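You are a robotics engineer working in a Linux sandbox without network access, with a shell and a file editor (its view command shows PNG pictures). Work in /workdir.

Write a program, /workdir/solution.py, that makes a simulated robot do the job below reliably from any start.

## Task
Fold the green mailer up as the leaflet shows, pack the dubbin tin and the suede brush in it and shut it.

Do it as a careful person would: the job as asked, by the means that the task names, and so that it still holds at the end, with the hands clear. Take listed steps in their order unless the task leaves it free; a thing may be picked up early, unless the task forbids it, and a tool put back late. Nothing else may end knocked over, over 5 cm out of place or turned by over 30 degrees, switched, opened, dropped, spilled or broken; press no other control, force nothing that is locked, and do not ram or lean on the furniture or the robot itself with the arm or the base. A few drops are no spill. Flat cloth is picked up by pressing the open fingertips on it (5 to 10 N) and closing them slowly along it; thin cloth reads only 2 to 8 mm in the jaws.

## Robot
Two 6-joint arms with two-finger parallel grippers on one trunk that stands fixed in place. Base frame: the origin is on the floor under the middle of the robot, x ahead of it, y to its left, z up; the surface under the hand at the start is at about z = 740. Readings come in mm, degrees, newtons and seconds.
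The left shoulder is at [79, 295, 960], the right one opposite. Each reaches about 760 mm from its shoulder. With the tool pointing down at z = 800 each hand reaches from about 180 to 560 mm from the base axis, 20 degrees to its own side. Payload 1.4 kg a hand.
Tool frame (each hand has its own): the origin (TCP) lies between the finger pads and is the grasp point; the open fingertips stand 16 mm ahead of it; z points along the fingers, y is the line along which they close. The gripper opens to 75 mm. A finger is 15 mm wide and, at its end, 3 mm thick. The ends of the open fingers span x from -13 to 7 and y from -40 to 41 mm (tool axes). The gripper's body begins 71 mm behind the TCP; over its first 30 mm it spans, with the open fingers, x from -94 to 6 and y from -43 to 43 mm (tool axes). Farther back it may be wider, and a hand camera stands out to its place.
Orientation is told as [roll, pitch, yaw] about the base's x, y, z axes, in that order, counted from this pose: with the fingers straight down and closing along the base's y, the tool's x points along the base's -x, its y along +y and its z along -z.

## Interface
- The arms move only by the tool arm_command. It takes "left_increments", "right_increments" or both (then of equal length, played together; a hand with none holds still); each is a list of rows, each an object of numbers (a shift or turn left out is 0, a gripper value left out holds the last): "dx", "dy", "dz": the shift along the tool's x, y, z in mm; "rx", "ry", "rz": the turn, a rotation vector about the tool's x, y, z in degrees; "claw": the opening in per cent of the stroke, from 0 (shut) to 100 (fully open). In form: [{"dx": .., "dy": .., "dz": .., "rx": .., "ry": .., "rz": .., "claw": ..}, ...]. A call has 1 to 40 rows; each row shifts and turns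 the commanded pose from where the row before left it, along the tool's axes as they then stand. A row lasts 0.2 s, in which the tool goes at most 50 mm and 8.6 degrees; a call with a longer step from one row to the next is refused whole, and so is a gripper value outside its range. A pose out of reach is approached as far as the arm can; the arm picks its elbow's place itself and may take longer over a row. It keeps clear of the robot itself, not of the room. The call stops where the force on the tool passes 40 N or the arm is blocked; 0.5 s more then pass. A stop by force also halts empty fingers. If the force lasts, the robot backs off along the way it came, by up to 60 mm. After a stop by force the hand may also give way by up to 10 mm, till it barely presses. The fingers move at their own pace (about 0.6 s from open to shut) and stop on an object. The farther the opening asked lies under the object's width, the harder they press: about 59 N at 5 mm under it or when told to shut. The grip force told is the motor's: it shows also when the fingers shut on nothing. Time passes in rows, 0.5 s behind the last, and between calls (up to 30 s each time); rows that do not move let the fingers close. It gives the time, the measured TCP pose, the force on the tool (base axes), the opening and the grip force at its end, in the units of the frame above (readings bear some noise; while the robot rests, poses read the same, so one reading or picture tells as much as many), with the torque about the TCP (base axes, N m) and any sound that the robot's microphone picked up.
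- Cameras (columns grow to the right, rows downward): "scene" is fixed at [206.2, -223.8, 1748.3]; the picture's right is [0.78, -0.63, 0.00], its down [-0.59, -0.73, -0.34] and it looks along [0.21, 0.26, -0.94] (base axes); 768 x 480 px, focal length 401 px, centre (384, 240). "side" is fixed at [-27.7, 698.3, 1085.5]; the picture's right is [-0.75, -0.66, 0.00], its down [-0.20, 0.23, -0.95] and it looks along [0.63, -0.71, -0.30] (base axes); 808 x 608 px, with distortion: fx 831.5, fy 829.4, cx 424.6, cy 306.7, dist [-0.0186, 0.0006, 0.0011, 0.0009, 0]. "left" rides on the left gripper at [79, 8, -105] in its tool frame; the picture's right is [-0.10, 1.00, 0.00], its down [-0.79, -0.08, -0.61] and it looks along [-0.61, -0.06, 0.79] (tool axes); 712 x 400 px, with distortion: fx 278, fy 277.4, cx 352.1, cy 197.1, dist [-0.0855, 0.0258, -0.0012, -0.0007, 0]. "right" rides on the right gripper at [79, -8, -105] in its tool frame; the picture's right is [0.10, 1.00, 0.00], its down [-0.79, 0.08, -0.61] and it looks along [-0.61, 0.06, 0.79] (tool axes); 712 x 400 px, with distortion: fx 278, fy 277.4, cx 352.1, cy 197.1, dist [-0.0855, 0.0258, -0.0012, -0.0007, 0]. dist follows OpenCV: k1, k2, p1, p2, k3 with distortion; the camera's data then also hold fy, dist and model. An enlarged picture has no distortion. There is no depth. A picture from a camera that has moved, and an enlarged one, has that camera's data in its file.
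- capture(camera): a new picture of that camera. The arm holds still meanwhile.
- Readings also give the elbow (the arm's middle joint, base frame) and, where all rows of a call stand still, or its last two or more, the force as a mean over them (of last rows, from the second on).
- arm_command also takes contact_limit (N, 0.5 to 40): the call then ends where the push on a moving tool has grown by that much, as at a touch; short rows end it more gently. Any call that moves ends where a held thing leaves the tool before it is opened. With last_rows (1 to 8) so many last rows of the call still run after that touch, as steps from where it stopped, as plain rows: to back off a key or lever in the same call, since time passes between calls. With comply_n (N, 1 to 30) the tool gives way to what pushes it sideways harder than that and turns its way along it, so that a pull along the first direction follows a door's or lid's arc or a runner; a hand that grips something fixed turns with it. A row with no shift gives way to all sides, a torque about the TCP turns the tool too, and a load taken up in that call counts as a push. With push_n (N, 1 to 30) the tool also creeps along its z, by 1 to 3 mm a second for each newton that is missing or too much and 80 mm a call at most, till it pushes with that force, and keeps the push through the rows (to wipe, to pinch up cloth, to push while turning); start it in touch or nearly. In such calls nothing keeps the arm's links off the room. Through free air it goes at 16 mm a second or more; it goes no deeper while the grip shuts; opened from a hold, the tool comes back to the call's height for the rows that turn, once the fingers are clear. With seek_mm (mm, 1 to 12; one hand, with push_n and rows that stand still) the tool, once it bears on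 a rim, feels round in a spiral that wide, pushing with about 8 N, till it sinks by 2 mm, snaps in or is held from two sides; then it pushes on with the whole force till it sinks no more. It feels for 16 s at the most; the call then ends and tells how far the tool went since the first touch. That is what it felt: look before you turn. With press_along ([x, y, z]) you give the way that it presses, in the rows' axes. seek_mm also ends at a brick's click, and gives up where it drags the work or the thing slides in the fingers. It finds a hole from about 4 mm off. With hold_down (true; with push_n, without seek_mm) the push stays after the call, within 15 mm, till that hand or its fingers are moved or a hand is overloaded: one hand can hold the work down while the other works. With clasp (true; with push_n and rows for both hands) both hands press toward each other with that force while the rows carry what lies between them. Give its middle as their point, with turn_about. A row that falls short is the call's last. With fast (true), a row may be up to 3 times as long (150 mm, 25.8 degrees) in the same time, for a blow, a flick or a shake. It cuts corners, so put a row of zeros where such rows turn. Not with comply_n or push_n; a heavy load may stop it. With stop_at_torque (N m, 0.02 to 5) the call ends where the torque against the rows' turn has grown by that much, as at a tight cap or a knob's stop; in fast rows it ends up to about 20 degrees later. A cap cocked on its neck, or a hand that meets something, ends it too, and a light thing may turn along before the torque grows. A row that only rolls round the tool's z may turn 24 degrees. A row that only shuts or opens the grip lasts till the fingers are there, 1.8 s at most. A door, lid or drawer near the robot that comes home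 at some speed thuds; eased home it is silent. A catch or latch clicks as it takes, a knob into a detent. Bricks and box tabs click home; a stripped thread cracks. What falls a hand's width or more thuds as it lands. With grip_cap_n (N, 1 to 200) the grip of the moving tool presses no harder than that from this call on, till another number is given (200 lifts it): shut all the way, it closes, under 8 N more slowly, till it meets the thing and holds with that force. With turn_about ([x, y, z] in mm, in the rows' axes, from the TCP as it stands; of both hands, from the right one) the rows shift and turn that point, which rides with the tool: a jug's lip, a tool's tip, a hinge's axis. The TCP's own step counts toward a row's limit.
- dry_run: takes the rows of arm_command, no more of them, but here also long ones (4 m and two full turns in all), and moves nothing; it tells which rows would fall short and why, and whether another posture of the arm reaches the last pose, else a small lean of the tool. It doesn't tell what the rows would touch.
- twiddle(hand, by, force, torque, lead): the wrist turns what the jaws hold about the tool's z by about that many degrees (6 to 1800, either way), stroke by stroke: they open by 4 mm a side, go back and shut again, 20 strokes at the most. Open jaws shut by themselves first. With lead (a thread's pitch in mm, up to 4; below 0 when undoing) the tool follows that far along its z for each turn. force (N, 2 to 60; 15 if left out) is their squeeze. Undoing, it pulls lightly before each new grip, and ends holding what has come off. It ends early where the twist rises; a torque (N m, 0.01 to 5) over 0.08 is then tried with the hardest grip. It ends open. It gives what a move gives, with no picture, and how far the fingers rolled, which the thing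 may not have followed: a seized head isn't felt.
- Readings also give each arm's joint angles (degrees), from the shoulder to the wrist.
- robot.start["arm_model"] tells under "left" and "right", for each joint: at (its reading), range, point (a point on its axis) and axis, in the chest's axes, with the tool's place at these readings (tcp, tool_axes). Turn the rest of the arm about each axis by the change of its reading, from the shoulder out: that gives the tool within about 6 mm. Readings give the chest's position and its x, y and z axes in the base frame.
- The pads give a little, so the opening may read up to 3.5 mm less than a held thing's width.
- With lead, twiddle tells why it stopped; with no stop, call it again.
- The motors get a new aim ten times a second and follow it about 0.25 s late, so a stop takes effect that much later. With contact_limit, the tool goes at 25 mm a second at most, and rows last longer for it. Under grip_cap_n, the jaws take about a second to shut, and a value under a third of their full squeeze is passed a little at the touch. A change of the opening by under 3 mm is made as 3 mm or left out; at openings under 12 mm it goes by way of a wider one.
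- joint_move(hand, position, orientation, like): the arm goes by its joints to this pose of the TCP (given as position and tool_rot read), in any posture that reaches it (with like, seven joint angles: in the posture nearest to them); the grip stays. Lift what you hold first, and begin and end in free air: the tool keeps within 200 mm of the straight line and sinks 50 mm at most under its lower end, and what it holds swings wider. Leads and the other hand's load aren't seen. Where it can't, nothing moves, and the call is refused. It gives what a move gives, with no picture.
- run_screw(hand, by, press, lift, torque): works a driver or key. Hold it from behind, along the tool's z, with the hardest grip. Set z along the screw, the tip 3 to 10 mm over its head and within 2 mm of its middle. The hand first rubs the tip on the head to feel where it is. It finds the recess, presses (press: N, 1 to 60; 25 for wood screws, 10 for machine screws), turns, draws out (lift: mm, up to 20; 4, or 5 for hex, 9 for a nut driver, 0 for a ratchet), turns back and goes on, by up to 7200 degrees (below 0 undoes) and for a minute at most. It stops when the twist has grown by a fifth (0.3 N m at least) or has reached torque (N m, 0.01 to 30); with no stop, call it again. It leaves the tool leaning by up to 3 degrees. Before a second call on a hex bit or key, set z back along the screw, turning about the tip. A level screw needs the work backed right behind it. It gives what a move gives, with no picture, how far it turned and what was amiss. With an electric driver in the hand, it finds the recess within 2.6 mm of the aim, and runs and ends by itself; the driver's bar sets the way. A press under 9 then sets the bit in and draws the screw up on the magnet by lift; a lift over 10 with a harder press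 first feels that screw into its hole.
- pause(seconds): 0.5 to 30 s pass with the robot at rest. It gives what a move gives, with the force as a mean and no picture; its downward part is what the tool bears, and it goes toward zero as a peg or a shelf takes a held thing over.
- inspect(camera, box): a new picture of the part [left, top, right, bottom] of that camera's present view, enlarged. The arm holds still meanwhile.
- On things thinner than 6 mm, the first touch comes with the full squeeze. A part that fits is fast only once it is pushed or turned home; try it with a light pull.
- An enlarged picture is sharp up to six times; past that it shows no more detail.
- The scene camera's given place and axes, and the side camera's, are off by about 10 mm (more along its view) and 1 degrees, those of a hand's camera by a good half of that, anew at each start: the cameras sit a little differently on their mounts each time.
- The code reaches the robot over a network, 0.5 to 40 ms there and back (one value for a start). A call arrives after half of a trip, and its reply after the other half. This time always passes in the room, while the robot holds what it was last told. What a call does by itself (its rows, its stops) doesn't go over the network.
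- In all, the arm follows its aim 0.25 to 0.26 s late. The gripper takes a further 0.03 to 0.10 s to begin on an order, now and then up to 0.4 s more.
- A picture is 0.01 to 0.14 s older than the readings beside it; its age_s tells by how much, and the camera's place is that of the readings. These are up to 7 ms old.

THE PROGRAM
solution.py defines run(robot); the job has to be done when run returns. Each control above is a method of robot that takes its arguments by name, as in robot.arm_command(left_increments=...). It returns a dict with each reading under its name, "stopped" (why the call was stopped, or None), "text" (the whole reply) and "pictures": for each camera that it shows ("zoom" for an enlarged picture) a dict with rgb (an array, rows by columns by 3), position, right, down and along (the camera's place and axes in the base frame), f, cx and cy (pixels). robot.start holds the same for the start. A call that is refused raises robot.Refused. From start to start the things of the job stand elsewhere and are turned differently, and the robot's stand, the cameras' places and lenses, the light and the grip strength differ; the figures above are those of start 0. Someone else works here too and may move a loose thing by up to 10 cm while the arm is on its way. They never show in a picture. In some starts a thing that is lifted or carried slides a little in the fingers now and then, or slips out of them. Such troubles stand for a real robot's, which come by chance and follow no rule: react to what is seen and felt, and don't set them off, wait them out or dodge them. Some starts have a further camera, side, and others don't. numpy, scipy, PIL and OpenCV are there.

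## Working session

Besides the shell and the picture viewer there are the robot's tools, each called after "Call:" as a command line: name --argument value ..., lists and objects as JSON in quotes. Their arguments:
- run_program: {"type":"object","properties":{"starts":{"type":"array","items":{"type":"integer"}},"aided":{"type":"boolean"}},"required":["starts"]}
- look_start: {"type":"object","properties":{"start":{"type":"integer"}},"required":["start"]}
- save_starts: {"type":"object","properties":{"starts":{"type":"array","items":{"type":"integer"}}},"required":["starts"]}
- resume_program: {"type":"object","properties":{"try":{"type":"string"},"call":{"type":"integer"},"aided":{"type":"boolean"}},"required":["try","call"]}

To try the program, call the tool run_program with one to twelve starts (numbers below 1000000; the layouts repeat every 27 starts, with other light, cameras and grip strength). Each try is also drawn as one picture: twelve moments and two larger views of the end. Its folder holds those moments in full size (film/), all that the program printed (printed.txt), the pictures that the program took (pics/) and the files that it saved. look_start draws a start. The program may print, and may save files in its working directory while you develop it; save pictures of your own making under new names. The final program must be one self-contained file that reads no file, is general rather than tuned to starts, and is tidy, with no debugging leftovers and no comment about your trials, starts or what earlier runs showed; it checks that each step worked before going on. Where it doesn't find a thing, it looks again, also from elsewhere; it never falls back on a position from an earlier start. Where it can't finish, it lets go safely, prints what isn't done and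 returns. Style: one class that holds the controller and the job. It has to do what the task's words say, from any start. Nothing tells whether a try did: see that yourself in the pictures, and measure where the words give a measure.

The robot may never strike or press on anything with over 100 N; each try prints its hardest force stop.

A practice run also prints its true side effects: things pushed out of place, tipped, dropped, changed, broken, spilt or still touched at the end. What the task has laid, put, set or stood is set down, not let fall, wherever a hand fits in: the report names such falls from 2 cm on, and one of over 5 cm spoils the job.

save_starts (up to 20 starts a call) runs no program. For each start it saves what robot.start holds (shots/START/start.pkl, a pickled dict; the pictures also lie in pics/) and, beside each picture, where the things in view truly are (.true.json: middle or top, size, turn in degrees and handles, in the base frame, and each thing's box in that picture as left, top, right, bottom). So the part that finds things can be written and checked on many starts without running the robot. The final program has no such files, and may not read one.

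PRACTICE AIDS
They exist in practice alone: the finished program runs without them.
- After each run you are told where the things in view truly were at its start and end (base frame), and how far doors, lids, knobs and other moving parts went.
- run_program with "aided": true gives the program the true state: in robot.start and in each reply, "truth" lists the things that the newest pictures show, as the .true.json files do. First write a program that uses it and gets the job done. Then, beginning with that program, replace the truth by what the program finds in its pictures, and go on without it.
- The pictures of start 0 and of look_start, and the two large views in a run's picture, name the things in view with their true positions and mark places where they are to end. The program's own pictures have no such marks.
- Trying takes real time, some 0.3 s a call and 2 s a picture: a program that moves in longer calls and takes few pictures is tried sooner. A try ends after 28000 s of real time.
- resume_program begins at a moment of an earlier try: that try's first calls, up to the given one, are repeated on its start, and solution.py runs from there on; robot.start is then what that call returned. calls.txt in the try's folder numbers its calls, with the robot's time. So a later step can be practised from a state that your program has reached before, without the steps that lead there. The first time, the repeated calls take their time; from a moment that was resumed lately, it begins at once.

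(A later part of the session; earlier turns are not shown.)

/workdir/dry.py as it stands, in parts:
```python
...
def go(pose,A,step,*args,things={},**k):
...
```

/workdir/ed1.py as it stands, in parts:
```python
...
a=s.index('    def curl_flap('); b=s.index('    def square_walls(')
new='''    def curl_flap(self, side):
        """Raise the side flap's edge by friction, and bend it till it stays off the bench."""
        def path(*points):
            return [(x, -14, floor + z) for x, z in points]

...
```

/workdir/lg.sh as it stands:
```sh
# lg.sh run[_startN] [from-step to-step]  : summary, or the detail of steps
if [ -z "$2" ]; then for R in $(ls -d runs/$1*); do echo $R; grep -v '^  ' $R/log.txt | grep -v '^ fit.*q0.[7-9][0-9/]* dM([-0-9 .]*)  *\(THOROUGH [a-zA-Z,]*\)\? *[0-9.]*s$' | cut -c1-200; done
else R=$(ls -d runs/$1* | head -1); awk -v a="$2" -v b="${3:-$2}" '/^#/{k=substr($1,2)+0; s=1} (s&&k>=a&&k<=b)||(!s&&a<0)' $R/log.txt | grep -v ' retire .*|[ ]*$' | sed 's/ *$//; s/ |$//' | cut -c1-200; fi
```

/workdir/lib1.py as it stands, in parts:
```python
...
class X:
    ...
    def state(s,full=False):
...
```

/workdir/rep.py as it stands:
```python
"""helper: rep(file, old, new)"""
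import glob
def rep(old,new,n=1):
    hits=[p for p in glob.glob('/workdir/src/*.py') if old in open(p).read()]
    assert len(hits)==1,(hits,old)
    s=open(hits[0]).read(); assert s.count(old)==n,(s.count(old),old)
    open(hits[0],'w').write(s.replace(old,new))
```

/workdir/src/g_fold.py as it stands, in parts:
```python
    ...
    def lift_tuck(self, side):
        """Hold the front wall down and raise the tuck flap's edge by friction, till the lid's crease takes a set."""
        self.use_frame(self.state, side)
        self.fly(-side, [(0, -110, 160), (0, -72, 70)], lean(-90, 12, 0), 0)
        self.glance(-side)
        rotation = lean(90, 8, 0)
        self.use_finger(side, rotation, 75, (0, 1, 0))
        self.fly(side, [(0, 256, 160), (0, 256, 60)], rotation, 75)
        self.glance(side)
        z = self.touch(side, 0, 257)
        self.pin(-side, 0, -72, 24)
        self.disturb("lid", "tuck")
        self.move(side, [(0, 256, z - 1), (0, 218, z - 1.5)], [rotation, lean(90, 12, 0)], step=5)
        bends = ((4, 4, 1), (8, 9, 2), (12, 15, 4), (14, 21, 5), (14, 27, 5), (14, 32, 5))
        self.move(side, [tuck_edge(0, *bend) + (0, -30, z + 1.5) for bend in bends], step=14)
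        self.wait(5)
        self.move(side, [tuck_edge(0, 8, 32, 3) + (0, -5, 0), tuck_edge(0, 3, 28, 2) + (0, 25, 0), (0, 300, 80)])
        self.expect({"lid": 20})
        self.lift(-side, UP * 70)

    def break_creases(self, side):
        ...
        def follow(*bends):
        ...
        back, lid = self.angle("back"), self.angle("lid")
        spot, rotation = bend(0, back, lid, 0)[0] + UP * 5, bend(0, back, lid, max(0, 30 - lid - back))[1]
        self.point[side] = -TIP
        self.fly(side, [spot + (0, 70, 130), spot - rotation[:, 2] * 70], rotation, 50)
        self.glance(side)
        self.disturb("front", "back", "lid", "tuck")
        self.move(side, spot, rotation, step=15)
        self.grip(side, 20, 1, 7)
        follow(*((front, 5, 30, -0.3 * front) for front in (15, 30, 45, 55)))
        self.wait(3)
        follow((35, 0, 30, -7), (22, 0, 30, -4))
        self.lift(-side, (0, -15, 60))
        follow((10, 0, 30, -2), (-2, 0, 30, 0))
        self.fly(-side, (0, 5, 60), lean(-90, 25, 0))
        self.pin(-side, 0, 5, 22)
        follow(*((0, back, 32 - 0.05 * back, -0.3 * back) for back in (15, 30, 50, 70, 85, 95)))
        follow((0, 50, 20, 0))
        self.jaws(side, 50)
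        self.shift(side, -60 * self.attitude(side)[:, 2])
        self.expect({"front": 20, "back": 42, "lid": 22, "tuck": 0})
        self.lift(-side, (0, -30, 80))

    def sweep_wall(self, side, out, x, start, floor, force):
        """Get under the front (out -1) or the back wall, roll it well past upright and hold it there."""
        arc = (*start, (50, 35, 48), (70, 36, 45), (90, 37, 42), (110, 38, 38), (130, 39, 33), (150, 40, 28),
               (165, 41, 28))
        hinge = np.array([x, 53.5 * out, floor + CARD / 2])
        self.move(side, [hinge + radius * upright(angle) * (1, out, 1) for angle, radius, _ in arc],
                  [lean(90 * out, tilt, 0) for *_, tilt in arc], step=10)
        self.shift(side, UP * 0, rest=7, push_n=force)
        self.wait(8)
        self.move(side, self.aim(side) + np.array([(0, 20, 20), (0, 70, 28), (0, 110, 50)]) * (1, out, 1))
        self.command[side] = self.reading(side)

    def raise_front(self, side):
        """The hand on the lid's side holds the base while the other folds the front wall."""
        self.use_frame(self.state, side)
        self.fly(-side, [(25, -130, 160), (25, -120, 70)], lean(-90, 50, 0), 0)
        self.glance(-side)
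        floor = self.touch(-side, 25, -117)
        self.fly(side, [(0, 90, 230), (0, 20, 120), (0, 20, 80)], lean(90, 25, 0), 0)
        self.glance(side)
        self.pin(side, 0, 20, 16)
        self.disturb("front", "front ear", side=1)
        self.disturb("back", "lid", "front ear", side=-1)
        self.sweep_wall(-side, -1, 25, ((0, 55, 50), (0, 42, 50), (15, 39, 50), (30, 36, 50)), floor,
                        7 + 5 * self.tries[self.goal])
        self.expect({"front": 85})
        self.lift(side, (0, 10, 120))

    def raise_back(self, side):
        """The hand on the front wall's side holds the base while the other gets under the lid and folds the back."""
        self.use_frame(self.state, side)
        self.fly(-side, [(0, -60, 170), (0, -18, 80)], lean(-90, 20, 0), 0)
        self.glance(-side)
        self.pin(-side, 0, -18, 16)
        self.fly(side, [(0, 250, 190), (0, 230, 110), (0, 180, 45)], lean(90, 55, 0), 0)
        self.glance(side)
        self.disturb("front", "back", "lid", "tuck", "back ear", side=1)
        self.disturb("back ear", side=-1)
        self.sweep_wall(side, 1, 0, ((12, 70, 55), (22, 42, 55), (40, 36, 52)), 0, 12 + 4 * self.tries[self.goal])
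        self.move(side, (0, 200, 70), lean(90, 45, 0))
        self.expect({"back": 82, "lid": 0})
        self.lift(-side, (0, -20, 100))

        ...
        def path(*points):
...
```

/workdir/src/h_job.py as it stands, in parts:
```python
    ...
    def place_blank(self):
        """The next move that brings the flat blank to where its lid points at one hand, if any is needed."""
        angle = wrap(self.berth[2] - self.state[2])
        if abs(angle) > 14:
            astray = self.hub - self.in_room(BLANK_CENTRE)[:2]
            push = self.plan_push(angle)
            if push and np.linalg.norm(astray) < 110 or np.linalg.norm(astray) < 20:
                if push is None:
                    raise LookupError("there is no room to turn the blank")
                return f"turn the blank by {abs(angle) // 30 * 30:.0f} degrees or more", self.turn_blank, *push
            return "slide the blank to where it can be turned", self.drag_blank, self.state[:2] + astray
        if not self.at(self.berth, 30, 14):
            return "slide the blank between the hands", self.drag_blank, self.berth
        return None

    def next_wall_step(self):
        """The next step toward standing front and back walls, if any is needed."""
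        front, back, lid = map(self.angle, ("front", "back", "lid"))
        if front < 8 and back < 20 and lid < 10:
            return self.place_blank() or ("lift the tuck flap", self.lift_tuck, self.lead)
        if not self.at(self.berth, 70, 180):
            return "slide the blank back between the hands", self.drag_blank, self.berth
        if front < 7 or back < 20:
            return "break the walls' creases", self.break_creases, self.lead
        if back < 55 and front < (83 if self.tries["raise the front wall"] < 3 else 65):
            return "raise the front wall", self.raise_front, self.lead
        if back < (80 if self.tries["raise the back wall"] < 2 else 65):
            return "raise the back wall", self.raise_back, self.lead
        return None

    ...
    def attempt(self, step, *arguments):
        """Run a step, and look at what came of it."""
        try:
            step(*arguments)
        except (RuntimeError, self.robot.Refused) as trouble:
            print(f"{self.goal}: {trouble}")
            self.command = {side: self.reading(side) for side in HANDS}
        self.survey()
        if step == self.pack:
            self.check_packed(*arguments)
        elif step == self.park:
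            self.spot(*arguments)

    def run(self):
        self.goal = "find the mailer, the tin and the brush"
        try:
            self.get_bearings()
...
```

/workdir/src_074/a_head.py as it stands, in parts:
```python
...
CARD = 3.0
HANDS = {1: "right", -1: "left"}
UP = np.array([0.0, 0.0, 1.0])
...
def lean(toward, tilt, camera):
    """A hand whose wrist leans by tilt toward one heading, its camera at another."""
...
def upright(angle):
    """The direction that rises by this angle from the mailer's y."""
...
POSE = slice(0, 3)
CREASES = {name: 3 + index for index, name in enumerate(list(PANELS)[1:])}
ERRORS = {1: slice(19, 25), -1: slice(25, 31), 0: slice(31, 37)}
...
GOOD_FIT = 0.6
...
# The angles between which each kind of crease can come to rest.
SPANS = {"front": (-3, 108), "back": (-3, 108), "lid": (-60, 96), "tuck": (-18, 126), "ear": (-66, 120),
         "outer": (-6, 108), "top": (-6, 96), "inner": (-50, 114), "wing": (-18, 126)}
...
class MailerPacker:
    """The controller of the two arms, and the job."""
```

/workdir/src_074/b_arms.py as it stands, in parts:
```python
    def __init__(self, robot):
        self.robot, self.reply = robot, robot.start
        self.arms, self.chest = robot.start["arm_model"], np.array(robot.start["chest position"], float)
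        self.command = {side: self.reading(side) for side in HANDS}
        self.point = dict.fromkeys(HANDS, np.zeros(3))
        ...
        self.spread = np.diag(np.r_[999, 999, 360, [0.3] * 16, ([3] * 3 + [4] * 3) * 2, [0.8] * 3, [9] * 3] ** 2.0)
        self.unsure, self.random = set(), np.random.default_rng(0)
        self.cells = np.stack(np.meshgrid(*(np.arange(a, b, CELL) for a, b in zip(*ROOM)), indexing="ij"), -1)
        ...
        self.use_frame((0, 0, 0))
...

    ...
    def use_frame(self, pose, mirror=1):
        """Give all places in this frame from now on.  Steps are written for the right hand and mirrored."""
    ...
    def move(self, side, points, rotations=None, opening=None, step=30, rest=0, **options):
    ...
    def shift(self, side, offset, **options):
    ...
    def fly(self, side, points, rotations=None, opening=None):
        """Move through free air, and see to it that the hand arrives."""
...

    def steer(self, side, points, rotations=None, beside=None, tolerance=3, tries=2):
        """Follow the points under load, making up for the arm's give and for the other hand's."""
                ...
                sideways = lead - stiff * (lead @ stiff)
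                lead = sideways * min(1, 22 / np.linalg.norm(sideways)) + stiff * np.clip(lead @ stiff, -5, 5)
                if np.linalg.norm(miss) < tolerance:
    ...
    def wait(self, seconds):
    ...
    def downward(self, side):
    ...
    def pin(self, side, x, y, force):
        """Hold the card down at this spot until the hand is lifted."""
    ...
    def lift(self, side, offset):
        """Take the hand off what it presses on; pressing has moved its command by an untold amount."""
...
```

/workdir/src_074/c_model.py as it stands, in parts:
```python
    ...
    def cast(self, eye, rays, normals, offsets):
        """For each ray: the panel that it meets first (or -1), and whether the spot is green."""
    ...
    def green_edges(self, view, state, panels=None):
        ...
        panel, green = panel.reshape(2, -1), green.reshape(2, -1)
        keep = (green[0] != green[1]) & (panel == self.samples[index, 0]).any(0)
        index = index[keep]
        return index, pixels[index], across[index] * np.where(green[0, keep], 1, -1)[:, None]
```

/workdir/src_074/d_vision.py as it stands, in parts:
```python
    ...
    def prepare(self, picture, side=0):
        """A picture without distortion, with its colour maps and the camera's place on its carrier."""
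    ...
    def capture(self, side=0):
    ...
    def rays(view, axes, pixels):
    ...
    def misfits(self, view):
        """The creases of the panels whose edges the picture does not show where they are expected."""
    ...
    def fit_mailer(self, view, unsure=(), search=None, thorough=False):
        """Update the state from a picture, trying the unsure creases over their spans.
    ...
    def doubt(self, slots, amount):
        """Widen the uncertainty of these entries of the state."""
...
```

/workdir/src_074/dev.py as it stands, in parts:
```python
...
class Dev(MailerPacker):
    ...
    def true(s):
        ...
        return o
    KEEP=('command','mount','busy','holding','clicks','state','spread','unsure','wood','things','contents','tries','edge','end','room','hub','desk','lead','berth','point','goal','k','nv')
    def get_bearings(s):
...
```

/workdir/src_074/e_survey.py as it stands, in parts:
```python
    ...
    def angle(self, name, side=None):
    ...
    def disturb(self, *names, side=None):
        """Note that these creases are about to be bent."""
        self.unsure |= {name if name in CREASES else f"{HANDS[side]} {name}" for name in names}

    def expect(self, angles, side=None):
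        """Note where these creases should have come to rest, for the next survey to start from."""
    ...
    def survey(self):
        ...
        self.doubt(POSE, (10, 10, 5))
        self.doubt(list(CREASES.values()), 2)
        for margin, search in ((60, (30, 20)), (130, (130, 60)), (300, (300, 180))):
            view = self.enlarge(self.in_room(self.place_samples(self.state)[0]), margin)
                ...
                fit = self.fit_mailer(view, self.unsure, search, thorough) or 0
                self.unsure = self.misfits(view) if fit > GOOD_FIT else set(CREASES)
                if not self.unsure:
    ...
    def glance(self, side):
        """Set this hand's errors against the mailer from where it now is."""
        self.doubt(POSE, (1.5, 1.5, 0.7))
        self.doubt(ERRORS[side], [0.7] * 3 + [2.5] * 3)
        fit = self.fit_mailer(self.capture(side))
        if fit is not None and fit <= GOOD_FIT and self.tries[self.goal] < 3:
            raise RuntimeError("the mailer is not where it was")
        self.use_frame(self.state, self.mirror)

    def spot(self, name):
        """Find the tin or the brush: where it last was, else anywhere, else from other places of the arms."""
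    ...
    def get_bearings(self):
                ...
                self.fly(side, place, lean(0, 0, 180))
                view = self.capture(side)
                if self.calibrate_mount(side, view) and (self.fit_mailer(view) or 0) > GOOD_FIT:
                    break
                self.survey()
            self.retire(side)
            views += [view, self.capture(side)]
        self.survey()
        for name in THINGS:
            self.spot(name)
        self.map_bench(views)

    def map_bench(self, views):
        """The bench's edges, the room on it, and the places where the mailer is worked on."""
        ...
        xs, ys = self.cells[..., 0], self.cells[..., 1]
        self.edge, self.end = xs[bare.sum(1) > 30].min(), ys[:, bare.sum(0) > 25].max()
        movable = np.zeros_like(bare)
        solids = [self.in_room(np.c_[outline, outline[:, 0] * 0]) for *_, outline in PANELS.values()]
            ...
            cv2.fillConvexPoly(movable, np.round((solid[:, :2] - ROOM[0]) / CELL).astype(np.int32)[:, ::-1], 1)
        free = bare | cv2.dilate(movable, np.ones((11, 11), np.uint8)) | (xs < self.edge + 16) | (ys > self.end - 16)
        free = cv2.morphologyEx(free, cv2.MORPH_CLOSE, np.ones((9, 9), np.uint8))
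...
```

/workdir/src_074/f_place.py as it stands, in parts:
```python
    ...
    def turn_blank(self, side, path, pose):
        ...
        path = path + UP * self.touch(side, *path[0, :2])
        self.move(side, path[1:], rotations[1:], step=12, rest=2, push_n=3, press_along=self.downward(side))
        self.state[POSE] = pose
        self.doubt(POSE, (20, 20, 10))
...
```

View /workdir/v/a.png

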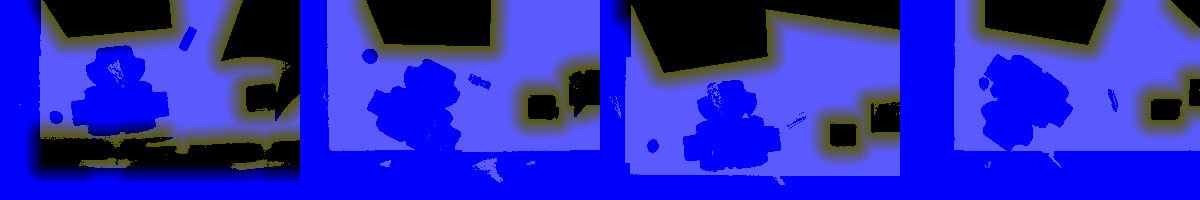

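```bash
cd /workdir && cat > ed4.py <<'EOF'
from rep import rep
# bench edges
rep('''        self.edge, self.end = xs[bare.sum(1) > 30].min(), ys[:, bare.sum(0) > 25].max()
        movable''','''        movable''')
rep('''        free = bare | cv2.dilate(''','''        top, step = (bare | movable).astype(float), np.repeat([1, -1], 8)
        self.edge = xs[np.convolve(top[:90, abs(ys[0]) < 280].mean(1), step, "same").argmax(), 0]
        near = (xs[:, 0] > self.edge) & (xs[:, 0] < self.edge + 260)
        self.end = ys[0, np.where(ys[0] > 200, np.convolve(top[near].mean(0), step, "same"), 0).argmin()]
        free = bare | cv2.dilate(''')
# survey
rep('''        self.unsure, self.random = set(), np.random.default_rng(0)''','''        self.bent, self.unsure, self.random = set(), set(), np.random.default_rng(0)''')
rep('''        self.unsure |= {name if name in CREASES else f"{HANDS[side]} {name}" for name in names}
''','''        self.unsure |= {name if name in CREASES else f"{HANDS[side]} {name}" for name in names}
        self.bent |= self.unsure
''')
rep('''        self.doubt(list(CREASES.values()), 2)
''','''        self.doubt([CREASES[name] for name in self.bent], 2)
''')
rep("if fit > GOOD_FIT else set(CREASES)","if fit > GOOD_FIT else set(self.bent)")
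rep("KEEP=('command',","KEEP=('command','bent',")
rep('"ear": (-66, 120)','"ear": (-96, 120)')
rep('''        keep = (green[0] != green[1]) & (panel == self.samples[index, 0]).any(0)
        index = index[keep]
        return index, pixels[index], across[index] * np.where(green[0, keep], 1, -1)[:, None]
''','''        keep = (green[0] != green[1]) & (panel == self.samples[index, 0]).any(0)
        index, open_side = index[keep], (panel[:, keep] < 0).any(0)
        ways = across[index] * np.where(green[0, keep], 1, -1)[:, None]
        beyond = self.cast(eye, self.rays(view, axes, pixels[index] + 4 * ways), normals, offsets)[1]
        wide = ~(open_side & beyond)
        return index[wide], pixels[index[wide]], ways[wide]
''')
rep('''        self.doubt(POSE, (1.5, 1.5, 0.7))
        self.doubt(ERRORS[side], [0.7] * 3 + [2.5] * 3)
        fit = self.fit_mailer(self.capture(side))
        if fit is not None and fit <= GOOD_FIT and self.tries[self.goal] < 3:
            raise RuntimeError("the mailer is not where it was")
''','''        view = self.capture(side)
        self.doubt(POSE, (1.5, 1.5, 0.7))
        for scale in (1, 3):
            self.doubt(ERRORS[side], scale * np.repeat([0.7, 2.5], 3))
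            fit = self.fit_mailer(view)
            if fit is None or fit > GOOD_FIT:
                break
        else:
            if self.tries[self.goal] < 3:
                raise RuntimeError("the mailer is not where it was")
''')
# turn_blank
rep('''        self.move(side, path[1:], rotations[1:], step=12, rest=2, push_n=3, press_along=self.downward(side))
''','''        self.shift(side, UP * 0, rest=3, push_n=5, press_along=self.downward(side))
        self.move(side, path[1:], rotations[1:], step=10, rest=2, push_n=5, press_along=self.downward(side))
''')
rep('''f"turn the blank by {abs(angle) // 30 * 30:.0f} degrees or more"''','''f"turn the blank through its last {abs(angle) // 30 * 30 + 30:.0f} degrees"''')
# break_creases
rep('''        self.fly(-side, [(0, -110, 160), (0, -72, 70)], lean(-90, 12, 0), 0)
        self.glance(-side)
        self.pin(-side, 0, -72, 24)
        back, lid = self.angle("back"), self.angle("lid")
''','''        front, back, lid = map(self.angle, ("front", "back", "lid"))
        y, tilt = (-72, 12) if front < 10 else (0, 28)
        self.fly(-side, [(0, -110, 160), (0, y, 70)], lean(-90, tilt, 0), 0)
        self.glance(-side)
        self.pin(-side, 0, y, 24)
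''')
rep('''        follow(*((front, 5, 30, -0.3 * front) for front in (15, 30, 45, 55)))
        self.wait(3)
        follow((35, 0, 30, -7), (22, 0, 30, -4))
        self.lift(-side, (0, -15, 60))
        follow((10, 0, 30, -2), (-2, 0, 30, 0))
        self.fly(-side, (0, 5, 60), lean(-90, 25, 0))
        self.pin(-side, 0, 5, 22)
        follow(*((0, back, 32 - 0.05 * back, -0.3 * back) for back in (15, 30, 50, 70, 85, 95)))
        follow((0, 50, 20, 0))
''','''        if front < 10:
            follow(*((angle, 5, 30, -0.3 * angle) for angle in (15, 30, 45, 55)))
            self.wait(3)
            follow((35, 0, 30, -7), (22, 0, 30, -4))
            self.lift(-side, (0, -15, 60))
            follow((10, 0, 30, -2), (-2, 0, 30, 0))
            self.fly(-side, (0, 0, 60), lean(-90, 28, 0))
            self.pin(-side, 0, 0, 22)
        follow(*((0, angle, 32 - 0.1 * angle, -0.3 * angle) for angle in (15, 30, 50, 65, 78)))
        self.wait(4)
        follow((0, 45, 20, 0))
''')
rep('''"back": 42, "lid": 22, "tuck": 0}''','''"back": 30, "lid": 28, "tuck": -4}''')
# sweep_wall
rep('''        arc = (*start, (50, 35, 48), (70, 36, 45), (90, 37, 42), (110, 38, 38), (130, 39, 33), (150, 40, 28),
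               (165, 41, 28))
        hinge = np.array([x, 53.5 * out, floor + CARD / 2])
        self.move(side, [hinge + radius * upright(angle) * (1, out, 1) for angle, radius, _ in arc],
                  [lean(90 * out, tilt, 0) for *_, tilt in arc], step=10)
''','''        def path(*arc):
            return ([hinge + radius * upright(angle) * (1, out, 1) for angle, radius, _ in arc],
                    [lean(90 * out, tilt, 0) for *_, tilt in arc])

        hinge = np.array([x, 53.5 * out, floor + CARD / 2])
        self.move(side, *path(*start), step=10)
        self.steer(side, *path(*((angle, 37 + 2 * out, 56 - angle / 6) for angle in (30, 42, 55, 70, 85))),
                   tolerance=5, tries=3, give=30)
        self.move(side, *path((115, 39, 38), (130, 39, 33), (150, 40, 28), (165, 41, 28)), step=10)
''')
rep('''((0, 55, 50), (0, 42, 50), (15, 39, 50), (30, 36, 50)), floor,
                        7 + 5 * self.tries[self.goal])''','''((0, 55, 50), (0, 42, 50), (15, 39, 50)), floor, 12)''')
rep('''((12, 70, 55), (22, 42, 55), (40, 36, 52)), 0, 12 + 4 * self.tries[self.goal])''','''((12, 70, 55), (18, 42, 55)), 0, 16)''')
rep('''beside=None, tolerance=3, tries=2):''','''beside=None, tolerance=3, tries=2, give=22):''')
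rep('''min(1, 22 / np.linalg.norm(sideways))''','''min(1, give / np.linalg.norm(sideways))''')
rep('''        if front < 8 and back < 20 and lid < 10:''','''        if front < 8 and back < 12 and lid < 10:''')
rep('''        if front < 7 or back < 20:
''','''        if front < 7 or back < 12:
''')
rep('''        if back < 55 and front < (83 if self.tries["raise the front wall"] < 3 else 65):
            return "raise the front wall", self.raise_front, self.lead
        if back < (80 if self.tries["raise the back wall"] < 2 else 65):
''','''        fronts, backs = self.tries["raise the front wall"], self.tries["raise the back wall"]
        if back < 55 and front < (81 if fronts < 2 and not backs else 65):
            return "raise the front wall", self.raise_front, self.lead
        if back < (78 if backs < 2 else 65):
''')
rep('''        elif step == self.park:
            self.spot(*arguments)
''','''        elif step == self.park:
            self.spot(*arguments)
        elif self.tries[self.goal] > 1:
            for name in self.things:
                self.spot(name)
''')
rep('''    """The controller of the two arms, and the job."""


''','''    """The controller of the two arms, and the job."""

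''')
EOF
python3 ed4.py; tail -c 200 src/a_head.py; head -c 100 src/b_arms.py
cat > t9.py <<'EOF'
import pickle,json,time,sys
exec(''.join(open(f'src/{n}.py').read() for n in ('a_head','b_arms','c_model','d_vision','e_survey')))
np.set_printoptions(precision=1,suppress=True,linewidth=200)
class R: pass
for s in range(40):
    r=R(); r.start=st=pickle.load(open(f'shots/{s}/start.pkl','rb')); m=MailerPacker(r)
    T={t['name']:t for t in json.load(open(f'shots/{s}/pics/000_scene.true.json'))['things']}
    v=m.prepare(st['pictures']['scene']); q=m.fit_mailer(v,search=(300,180))
    m.map_bench([v]); tr=T.get('scrap tray')
    print(s,'%.2f'%q,m.edge,m.end,tr and (m.edge-tr['centre'][0]+160,m.end-tr['centre'][1]-830),m.berth,end=' | ' if s%2==0 else '\n')
EOF
python3 t9.py
```

```text
HES = (((168, -48.3, 0), (0, 1, 0)), ((168, 48.3, 0), (0, -1, 0)), ((72.3, 220, 0), (-1, 0, 0)))
GRIP_TILT = 34
TRIES = 5


class MailerPacker:
    """The controller of the two arms, and the job."""


    def __init__(self, robot):
        self.robot, self.reply = robot, robot.start
        self.arm0 0.98 316.0 488.0 (np.float64(16.0), np.float64(23.0)) [420.  97. 180.] | 1 0.99 244.0 460.0 (np.float64(-6.0), np.float64(45.0)) [344.  65. 180.]
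2 0.99 208.0 452.0 (np.float64(8.0), np.float64(-13.0)) [413.   0.   0.] | 3 0.99 312.0 384.0 (np.float64(12.0), np.float64(19.0)) [420   0   0]
4 1.00 280.0 464.0 (np.float64(-20.0), np.float64(-1.0)) [420.  81. 180.] | 5 0.99 248.0 384.0 (np.float64(-2.0), np.float64(19.0)) [420   0   0]
6 0.99 204.0 244.0 None [337. -36.   0.] | 7 0.99 296.0 404.0 None [396.   0.   0.]
8 0.98 312.0 244.0 None [412. -36.   0.] | 9 1.00 260.0 352.0 (np.float64(10.0), np.float64(-13.0)) [420   0   0]
10 0.99 248.0 388.0 None [348.   0.   0.] | 11 1.00 284.0 424.0 None [384.   0.   0.]
12 1.00 236.0 432.0 None [336.   0.   0.] | 13 0.99 296.0 488.0 (np.float64(-4.0), np.float64(23.0)) [420   0   0]
14 0.99 288.0 268.0 (np.float64(-12.0), np.float64(3.0)) [388.   0. 180.] | 15 0.99 300.0 348.0 (np.float64(0.0), np.float64(-17.0)) [420   0 180]
16 0.99 268.0 380.0 (np.float64(18.0), np.float64(15.0)) [420   0   0] | 17 0.99 364.0 420.0 (np.float64(14.0), np.float64(5.0)) [464.   0.   0.]
18 0.98 192.0 368.0 None [292.   0.   0.] | 19 0.99 248.0 296.0 (np.float64(-2.0), np.float64(31.0)) [420   0   0]
20 0.99 360.0 380.0 (np.float64(10.0), np.float64(15.0)) [460.   0.   0.] | 21 0.99 312.0 376.0 (np.float64(12.0), np.float64(11.0)) [420   0 180]
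22 0.98 236.0 284.0 (np.float64(-14.0), np.float64(19.0)) [336.   0.   0.] | 23 0.99 304.0 424.0 None [420.  41. 180.]
24 0.96 208.0 296.0 (np.float64(8.0), np.float64(31.0)) [308.   0.   0.] | 25 0.97 232.0 372.0 None [332.   0.   0.]
26 0.99 264.0 476.0 None [420   0   0] | 27 0.99 292.0 352.0 (np.float64(-8.0), np.float64(-113.0)) [420.  81. 180.]
28 0.99 288.0 428.0 (np.float64(38.0), np.float64(13.0)) [388.  41. 180.] | 29 0.98 188.0 484.0 None [288.   0.   0.]
30 0.99 328.0 392.0 (np.float64(28.0), np.float64(27.0)) [428.   0.   0.] | 31 0.99 296.0 464.0 (np.float64(-4.0), np.float64(-1.0)) [420.  73. 180.]
32 0.99 268.0 376.0 (np.float64(18.0), np.float64(11.0)) [368.   0.   0.] | 33 0.99 216.0 384.0 (np.float64(16.0), np.float64(19.0)) [349.   0.   0.]
34 0.99 288.0 384.0 None [388.   0.   0.] | 35 0.99 292.0 320.0 None [420   0 180]
36 1.00 260.0 392.0 (np.float64(10.0), np.float64(27.0)) [420   0   0] | 37 0.96 216.0 380.0 None [316.   0.   0.]
38 0.97 280.0 448.0 None [380.   0.   0.] | 39 0.97 240.0 440.0 None [417.   0.   0.]Traceback (most recent call last):
  File "/workdir/ed4.py", line 128, in <module>
    rep('''    """The controller of the two arms, and the job."""
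    ~~~^^^^^^^^^^^^^^^^^^^^^^^^^^^^^^^^^^^^^^^^^^^^^^^^^^^^^^^^^^
    
    
    ...<2 lines>...
    
    
    ''')
    ^^^^
  File "/workdir/rep.py", line 5, in rep
    assert len(hits)==1,(hits,old)
           ^^^^^^^^^^^^
AssertionError: ([], '    """The controller of the two arms, and the job."""\n\n\n')
```

```bash
cd /workdir && python3 - <<'EOF'
s=open('src/a_head.py').read().rstrip('\n')+'\n'; open('src/a_head.py','w').write(s)
EOF
python3 mk.py final; grep -n -A4 "^class MailerPacker" solution.py; grep -h "SHORT" runs/075_start*/log.txt | cut -c1-220; sh lg.sh 075_start17 | grep -v '^ fit' | cut -c1-150 | head -20
```

```text
146:class MailerPacker:
147-    """The controller of the two arms, and the job."""
148-
149-    def __init__(self, robot):
150-        self.robot, self.reply = robot, robot.start
  [243] r follow (21 17 168) e(0 0 0) F(3 5 3) o2 H24 | B=57 lid=59 tk=-20   SHORT row 20 (row 20: the arm would meet the other arm; short by 14.0 mm and 3.0 degrees)
  [61] l  (353 48 5) e(0 0 0) F(4 2 10) o0 | M=358,53,-80   SHORT row 22 (row 22: the arm would meet the robot's body; short by 3.0 mm and 0.0 degrees)
  [62] l retire (342 47 1) e(0 0 0) F(0 0 1) o0 | M=351,52,-81,t23   SHORT row 1 (row 1: the arm would meet the robot's body; short by 29.0 mm and 0.0 degrees)
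  [82] l  (297 49 -10) e(0 0 0) F(1 -1 -1) o0 | B=-2 M=322,51,-84,t14   SHORT row 9 (row 9: the arm would meet the robot's body; short by 3.0 mm and 0.0 degrees)
  [82] l retire (297 48 -7) e(0 0 0) F(1 -1 -1) o0 | M=322,51,-84,t11   SHORT row 1 (row 1: the arm would meet the robot's body; short by 12.0 mm and 0.0 degrees)
  [257] l follow (22 4 165) e(0 0 0) F(2 5 2) o3 H26 | B=68 lid=55 tk=-29   SHORT row 20 (row 20: the arm would meet the other arm; short by 4.0 mm and 1.0 degrees)
runs/075_start17
BEARINGS edge 228.0 end 436.0 hub [328.  50.] desk [445.  50.] berth [328.   0.   0.] mount [-0.1 -0.3  3.4] [-2.5 -0.8 -2.8] err [ 1.8  5.3 -0.2  4.2
#0 t23.8 [M=461,112,-84] -> set the brush aside
#1 t46.2 [M=461,112,-84] -> slide the blank to where it can be turned
!! slide the blank to where it can be turned: the left hand fell short
#2 t65.3 [M=338,55,-84,t1] -> slide the blank to where it can be turned
!! slide the blank to where it can be turned: the left hand fell short
#3 t85.9 [B=-2 M=322,51,-84,t2] -> slide the blank to where it can be turned
!! slide the blank to where it can be turned: the fingertip does not meet the surface where it should
!! Not done: could not slide the blank to where it can be turned (the mailer cannot be made out); the steps after that are left undone.
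END t103 calls 70 wall 112
```

```bash
cd /workdir && cat > ed5.py <<'EOF'
from rep import rep
rep('''    @staticmethod
    def bench_tilt(points):
        """How far a hand leans toward the robot to work at these points of the bench."""
        return np.clip((points[..., 0] - 300) / 6.5, 0, 36)

''','')
rep('''def tuck_hand(''','''def bench_hand(side, point):
    """A hand at this point of the bench: leaning toward the robot if far, its camera turned aside if near."""
    return lean(180, np.clip((point[0] - 280) / 7, 0, 36), 180 + side * np.clip(420 - point[0], 0, 70))


def tuck_hand(''')
rep("lean(180, self.bench_tilt(tip), 180), 20)","bench_hand(side, tip), 20)")
rep("[lean(180, tilt, 180) for tilt in self.bench_tilt(path)]","[bench_hand(side, point) for point in path]")
rep('''        rotation = lean(180, max(12, self.bench_tilt(np.maximum(start, start + way))), 180)
        self.use_frame((0, 0, 0))
        self.fly(side, [start + UP * 200, start + UP * 70], rotation, 0)''','''        self.use_frame((0, 0, 0))
        self.fly(side, [start + UP * 200, start + UP * 70], bench_hand(side, start), 0)''')
rep("self.move(side, end, step=8, rest=2, push_n=8,","self.move(side, end, bench_hand(side, end), step=8, rest=2, push_n=8,")
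EOF
python3 ed5.py; cat > t8.py <<'EOF'
from dry import go
import numpy as np
go((461,112,-84),{},'drag_blank',np.array([328,50]))
go((330,-50,0),{},'drag_blank',np.array([328,-60]))
go((300,70,-90),{},'drag_blank',np.array([405,-20]))
go((420,40,180),dict(lid=18),'break_creases',1)
go((340,0,0),dict(lid=18),'break_creases',-1)
go((447,-14,11),dict(F=20,B=10,lid=18),'break_creases',-1)
go((420,40,180),dict(F=20,B=31,lid=30,tuck=-5),'raise_front',1)
go((340,0,0),dict(F=20,B=31,lid=30,tuck=-5),'raise_front',-1)
go((340,0,0),dict(F=86,B=31,lid=30,tuck=-5),'raise_back',-1)
EOF
python3 t8.py; sed -n 1,30p t6.py 2>/dev/null
```

```text
drag_blank [328  50] (461, 112, -84)
 6 l  trunk/fore:18@322,44,220
drag_blank [328 -60] (330, -50, 0)
 1 r fly trunk/fore:19@330,-30,200
 6 r  trunk/fore:20@316,-58,220
drag_blank [405 -20] (300, 70, -90)
 1 l fly trunk/fore:24@320,70,200
break_creases 1 (420, 40, 180)
break_creases -1 (340, 0, 0)
break_creases -1 (447, -14, 11)
raise_front 1 (420, 40, 180)
raise_front -1 (340, 0, 0)
raise_back -1 (340, 0, 0)
 4 l sweep_wall body/rw:2@0,93,14 body/lid:7@0,93,14
 5 l sweep_wall.steer body/lid:0@0,87,21 body/rw:0@0,87,21 motor/lid:7@0,87,21
 6 l sweep_wall.steer body/lid:0@0,82,28 body/rw:0@0,82,28 motor/lid:0@0,82,28 motor/tuck:0@0,82,28 plug/lid:2@0,82,28 plug/rw:3@0,82,28 plug/tuck:4@0,82,28
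 7 l sweep_wall.steer body/lid:0@0,76,33 body/rw:0@0,76,33 motor/tuck:0@0,76,33 plug/lid:0@0,76,33 plug/rw:0@0,76,33 motor/lid:1@0,76,33 plug/tuck:1@0,76,33 motor/rw:5@0,76,33 wy/tuck:6@0,76,33
 8 l sweep_wall.steer body/lid:0@0,71,36 body/rw:0@0,71,36 motor/tuck:0@0,71,36 plug/lid:0@0,71,36 plug/rw:0@0,71,36 motor/lid:0@0,67,38 plug/tuck:1@0,71,36 cam/tuck:0@0,67,38 motor/rw:2@0,67,38 wy/tuck:4@0,71,36 stalk/tuck:2@0,67,38
 9 l sweep_wall.steer body/lid:0@0,62,39 body/rw:0@0,62,39 cam/tuck:0@0,62,39 motor/lid:0@0,62,39 motor/tuck:0@0,62,39 plug/lid:0@0,62,39 plug/rw:0@0,62,39 plug/tuck:0@0,62,39 stalk/tuck:0@0,62,39 motor/rw:3@0,62,39 cam/lid:3@0,57,40 wy/tuck:6@0,62,39 cam/lw:6@0,57,40
 10 l sweep_wall body/lid:0@0,50,39 body/rw:0@0,50,39 cam/lid:0@0,50,39 cam/tuck:0@0,50,39 motor/lid:0@0,50,39 motor/tuck:0@0,50,39 plug/lid:0@0,50,39 plug/tuck:0@0,50,39 cam/lw:2@0,50,39 plug/rw:2@0,50,39 stalk/tuck:6@0,50,39 LR(body,body):23@0,14,12
 11 l sweep_wall LR(body,body):23@0,14,12
 12 l sweep_wall body/rw:0@0,59,36 body/lid:0@0,84,40 cam/tuck:0@0,84,40 motor/tuck:0@0,84,40 plug/tuck:0@0,84,40 body/tuck:0@0,104,51 plug/lid:4@0,84,40
 13 l  body/tuck:0@0,149,65
import model as M, dry, numpy as np, itertools
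S=dry.S
Mi=np.diag([-1,1,1.]); My=np.diag([1,-1,1.])
poses=((430,40,-95),(465,-30,-85))
W=[]
for pose in poses:
    w=[]
    for p,R,op in(((54,-36,21),S.lean(-15,58,-105),0),((55,35,21),S.lean(-32,58,-122),0),((85,0,10),S.wall_hand(0),34),((99,0,70),S.wall_hand(-4),5),((85,0,60),S.wall_hand(0),30),((55,-52,30),S.lean(-60,45,-120),0)):
        R=S.spin(pose[2])@R; w.append(M.arm_parts('right',S.spin(pose[2])@p+[*pose[:2],740]-R@S.TIP,R,op)[0])
    W.append(w)
def ev(v,vb=0):
    x,y,az,t,cam=v; w=[]; lr=[]
    for pose,ws in zip(poses,W):
        R=S.spin(pose[2])@Mi@S.lean(az,t,cam)@My; tip=S.spin(pose[2])@Mi@[x,y,3]+[*pose[:2],740]
        a,q,e=M.arm_parts('left',tip-R@S.TIP,R,0); a.pop('upper')
        for A in(dict(F=88,B=89,lid=3,tuck=-3,lfe=92,lbe=92,LO=90,LT=80,LI=99),dict(F=88,B=80,lid=0,tuck=-5,lfe=-10,lbe=-10)):
            mp=M.mailer_parts(A,np.array([*pose[:2],740.]),S.spin(pose[2])); mp={k:mp[k] for k in('F','B','lid','tuck','lfe','lbe','lw','LO','LI','LT')}; w+=M.nearest(a,mp,25)[:1]
        for b in ws: lr+=M.nearest(a,b,45)[:1]
    w=min(w+[(25,)]); lr=min(lr+[(45,)])
    if vb: print(np.round(v),w,lr)
    return min(w[0],(lr[0]-18)*.8)-t/20
rng=np.random.default_rng(0)
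for v in([30,-4,-30,31,0],[32,10,-40,36,-20],[30,0,-45,33,-45]):
    v=np.array(v,float); b=ev(v,1)
    for i in range(70):
        u=v+rng.normal(size=5)*[4,5,6,3,10]*(1 if i<40 else .5); e=ev(u)
        if e>=b: b,v=e,u
    ev(v,1)
```

```bash
cd /workdir && cat > refit.py <<'EOF'
"""load(run,n) -> (packer, view, pkl)"""
import pickle,glob,sys,numpy as np,cv2
src=''.join(open(f).read() for f in sorted(glob.glob('/workdir/src/?_*.py'))); S=type(sys)('S'); exec(compile(src,'S','exec'),S.__dict__)
np.set_printoptions(precision=1,suppress=True,linewidth=200)
class Rb: start=pickle.load(open('/workdir/shots/0/start.pkl','rb'))
def load(run,n):
    D=pickle.load(open(glob.glob(f'/workdir/runs/{run}*/f{n}.pkl')[0],'rb')); m=S.MailerPacker(Rb); m.reply=D['reply']; m.mount=D['mount']; m.state,m.spread=[a.copy() for a in D['before']]
    raw=dict(D['raw']); raw['rgb']=cv2.imdecode(raw['png'],1); return m,m.prepare(raw,D['side']),D
EOF
python3 - <<'EOF'
import sys; sys.path.insert(0,'/workdir')
from refit import *
m,v,D=load('075_start2',42); s=D['side']; print(m.state[S.ERRORS[s]],m.fit_mailer(v)); m.doubt(S.ERRORS[s],3*np.repeat([.7,2.5],3)); print(m.fit_mailer(v),m.state[S.ERRORS[s]])
for r,n in(('075_start7',8),('075_start7',16),('075_start7',30),('075_start2',27),('075_start2',31),('076',50),('075_start7',41),('075_start7',37)):
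    m,v,D=load(r,n); q=m.fit_mailer(v,D['unsure'],D['search']); print(r,n,'%.2f'%q,m.misfits(v),m.state[3:19])
EOF
```

```text
[ 1.   2.4 -0.1 -4.3 -6.7 -4.4] 0.30925542
0.9721192 [ 0.   1.4 -0.9 13.2  6.2 -0. ]
075_start7 8 0.98 set() [ 3.6  0.1 -2.9  0.7  0.2  2.2  1.6  0.9  1.   1.7  0.   1.4  2.2  0.7  0.7  0.3]
075_start7 16 0.95 set() [ -0.6   2.8 -10.9   1.3  -0.2   0.7   1.1  -0.8   0.2   1.8  -1.3   0.4   1.    0.    1.    1.3]
075_start7 30 0.97 set() [11.4 28.6 36.5 -9.   0.1  2.3  1.3 -0.6  1.8  0.8  0.6 -0.8  1.9  1.1  2.5  0.1]
075_start2 27 0.98 set() [18.5 24.2 33.  -1.2  0.3  2.5  1.6 -1.2  1.4  1.8 -0.9  2.7  2.8 -1.8 -0.2  2.7]
075_start2 31 0.99 set() [88.3 23.1 34.1 -1.6 -0.9  2.6  1.9 -1.9  0.6  1.3 -1.6  1.2  3.8 -1.7 -0.7  2.2]
076 50 0.84 {'front'} [81.5 77.2  3.8 -2.9 92.8 84.1  3.7  2.5  2.2 -2.4 92.8 81.7  2.1  3.2 -4.3 -2.3]
075_start7 41 0.96 set() [ 95.4  36.9  31.4  -9.2   1.9   1.9   2.   -2.3   1.9   0.6 -42.2  -0.    3.3  -0.7   3.2   1.5]
075_start7 37 0.79 {'back', 'right wing', 'right back ear', 'lid', 'left back ear', 'left wing'} [ 80.9  66.2   5.9  -0.2 -12.3  -5.1   1.   -1.4   2.1  -0.5 -12.7   3.4   2.7   0.3   2.9  -0.4]
```

```bash
cd /workdir && cat > ed6.py <<'EOF'
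from rep import rep
rep("(-72, 12) if front < 10 else","(-72, 12) if front < 6 else")
rep('''        if front < 10:
            follow(*((angle, 5, 30, -0.3 * angle) for angle in (15, 30, 45, 55)))
            self.wait(3)
''','''        if front < 6:
            follow(*((angle, 5, 30, -0.3 * angle) for angle in (15, 30, 45, 55)))
            self.wait(3)
            self.expect({"front": 20})
''')
rep('''{"front": 20, "back": 30, "lid": 28, "tuck": -4}''','''{"back": 30, "lid": 28, "tuck": -4}''')
rep("        if front < 7 or back < 12:","        if front < 6 or back < 12:")
EOF
python3 ed6.py; rm -rf src_080; cp -r src src_080; python3 mk.py dev
```

```text
(no output)
```

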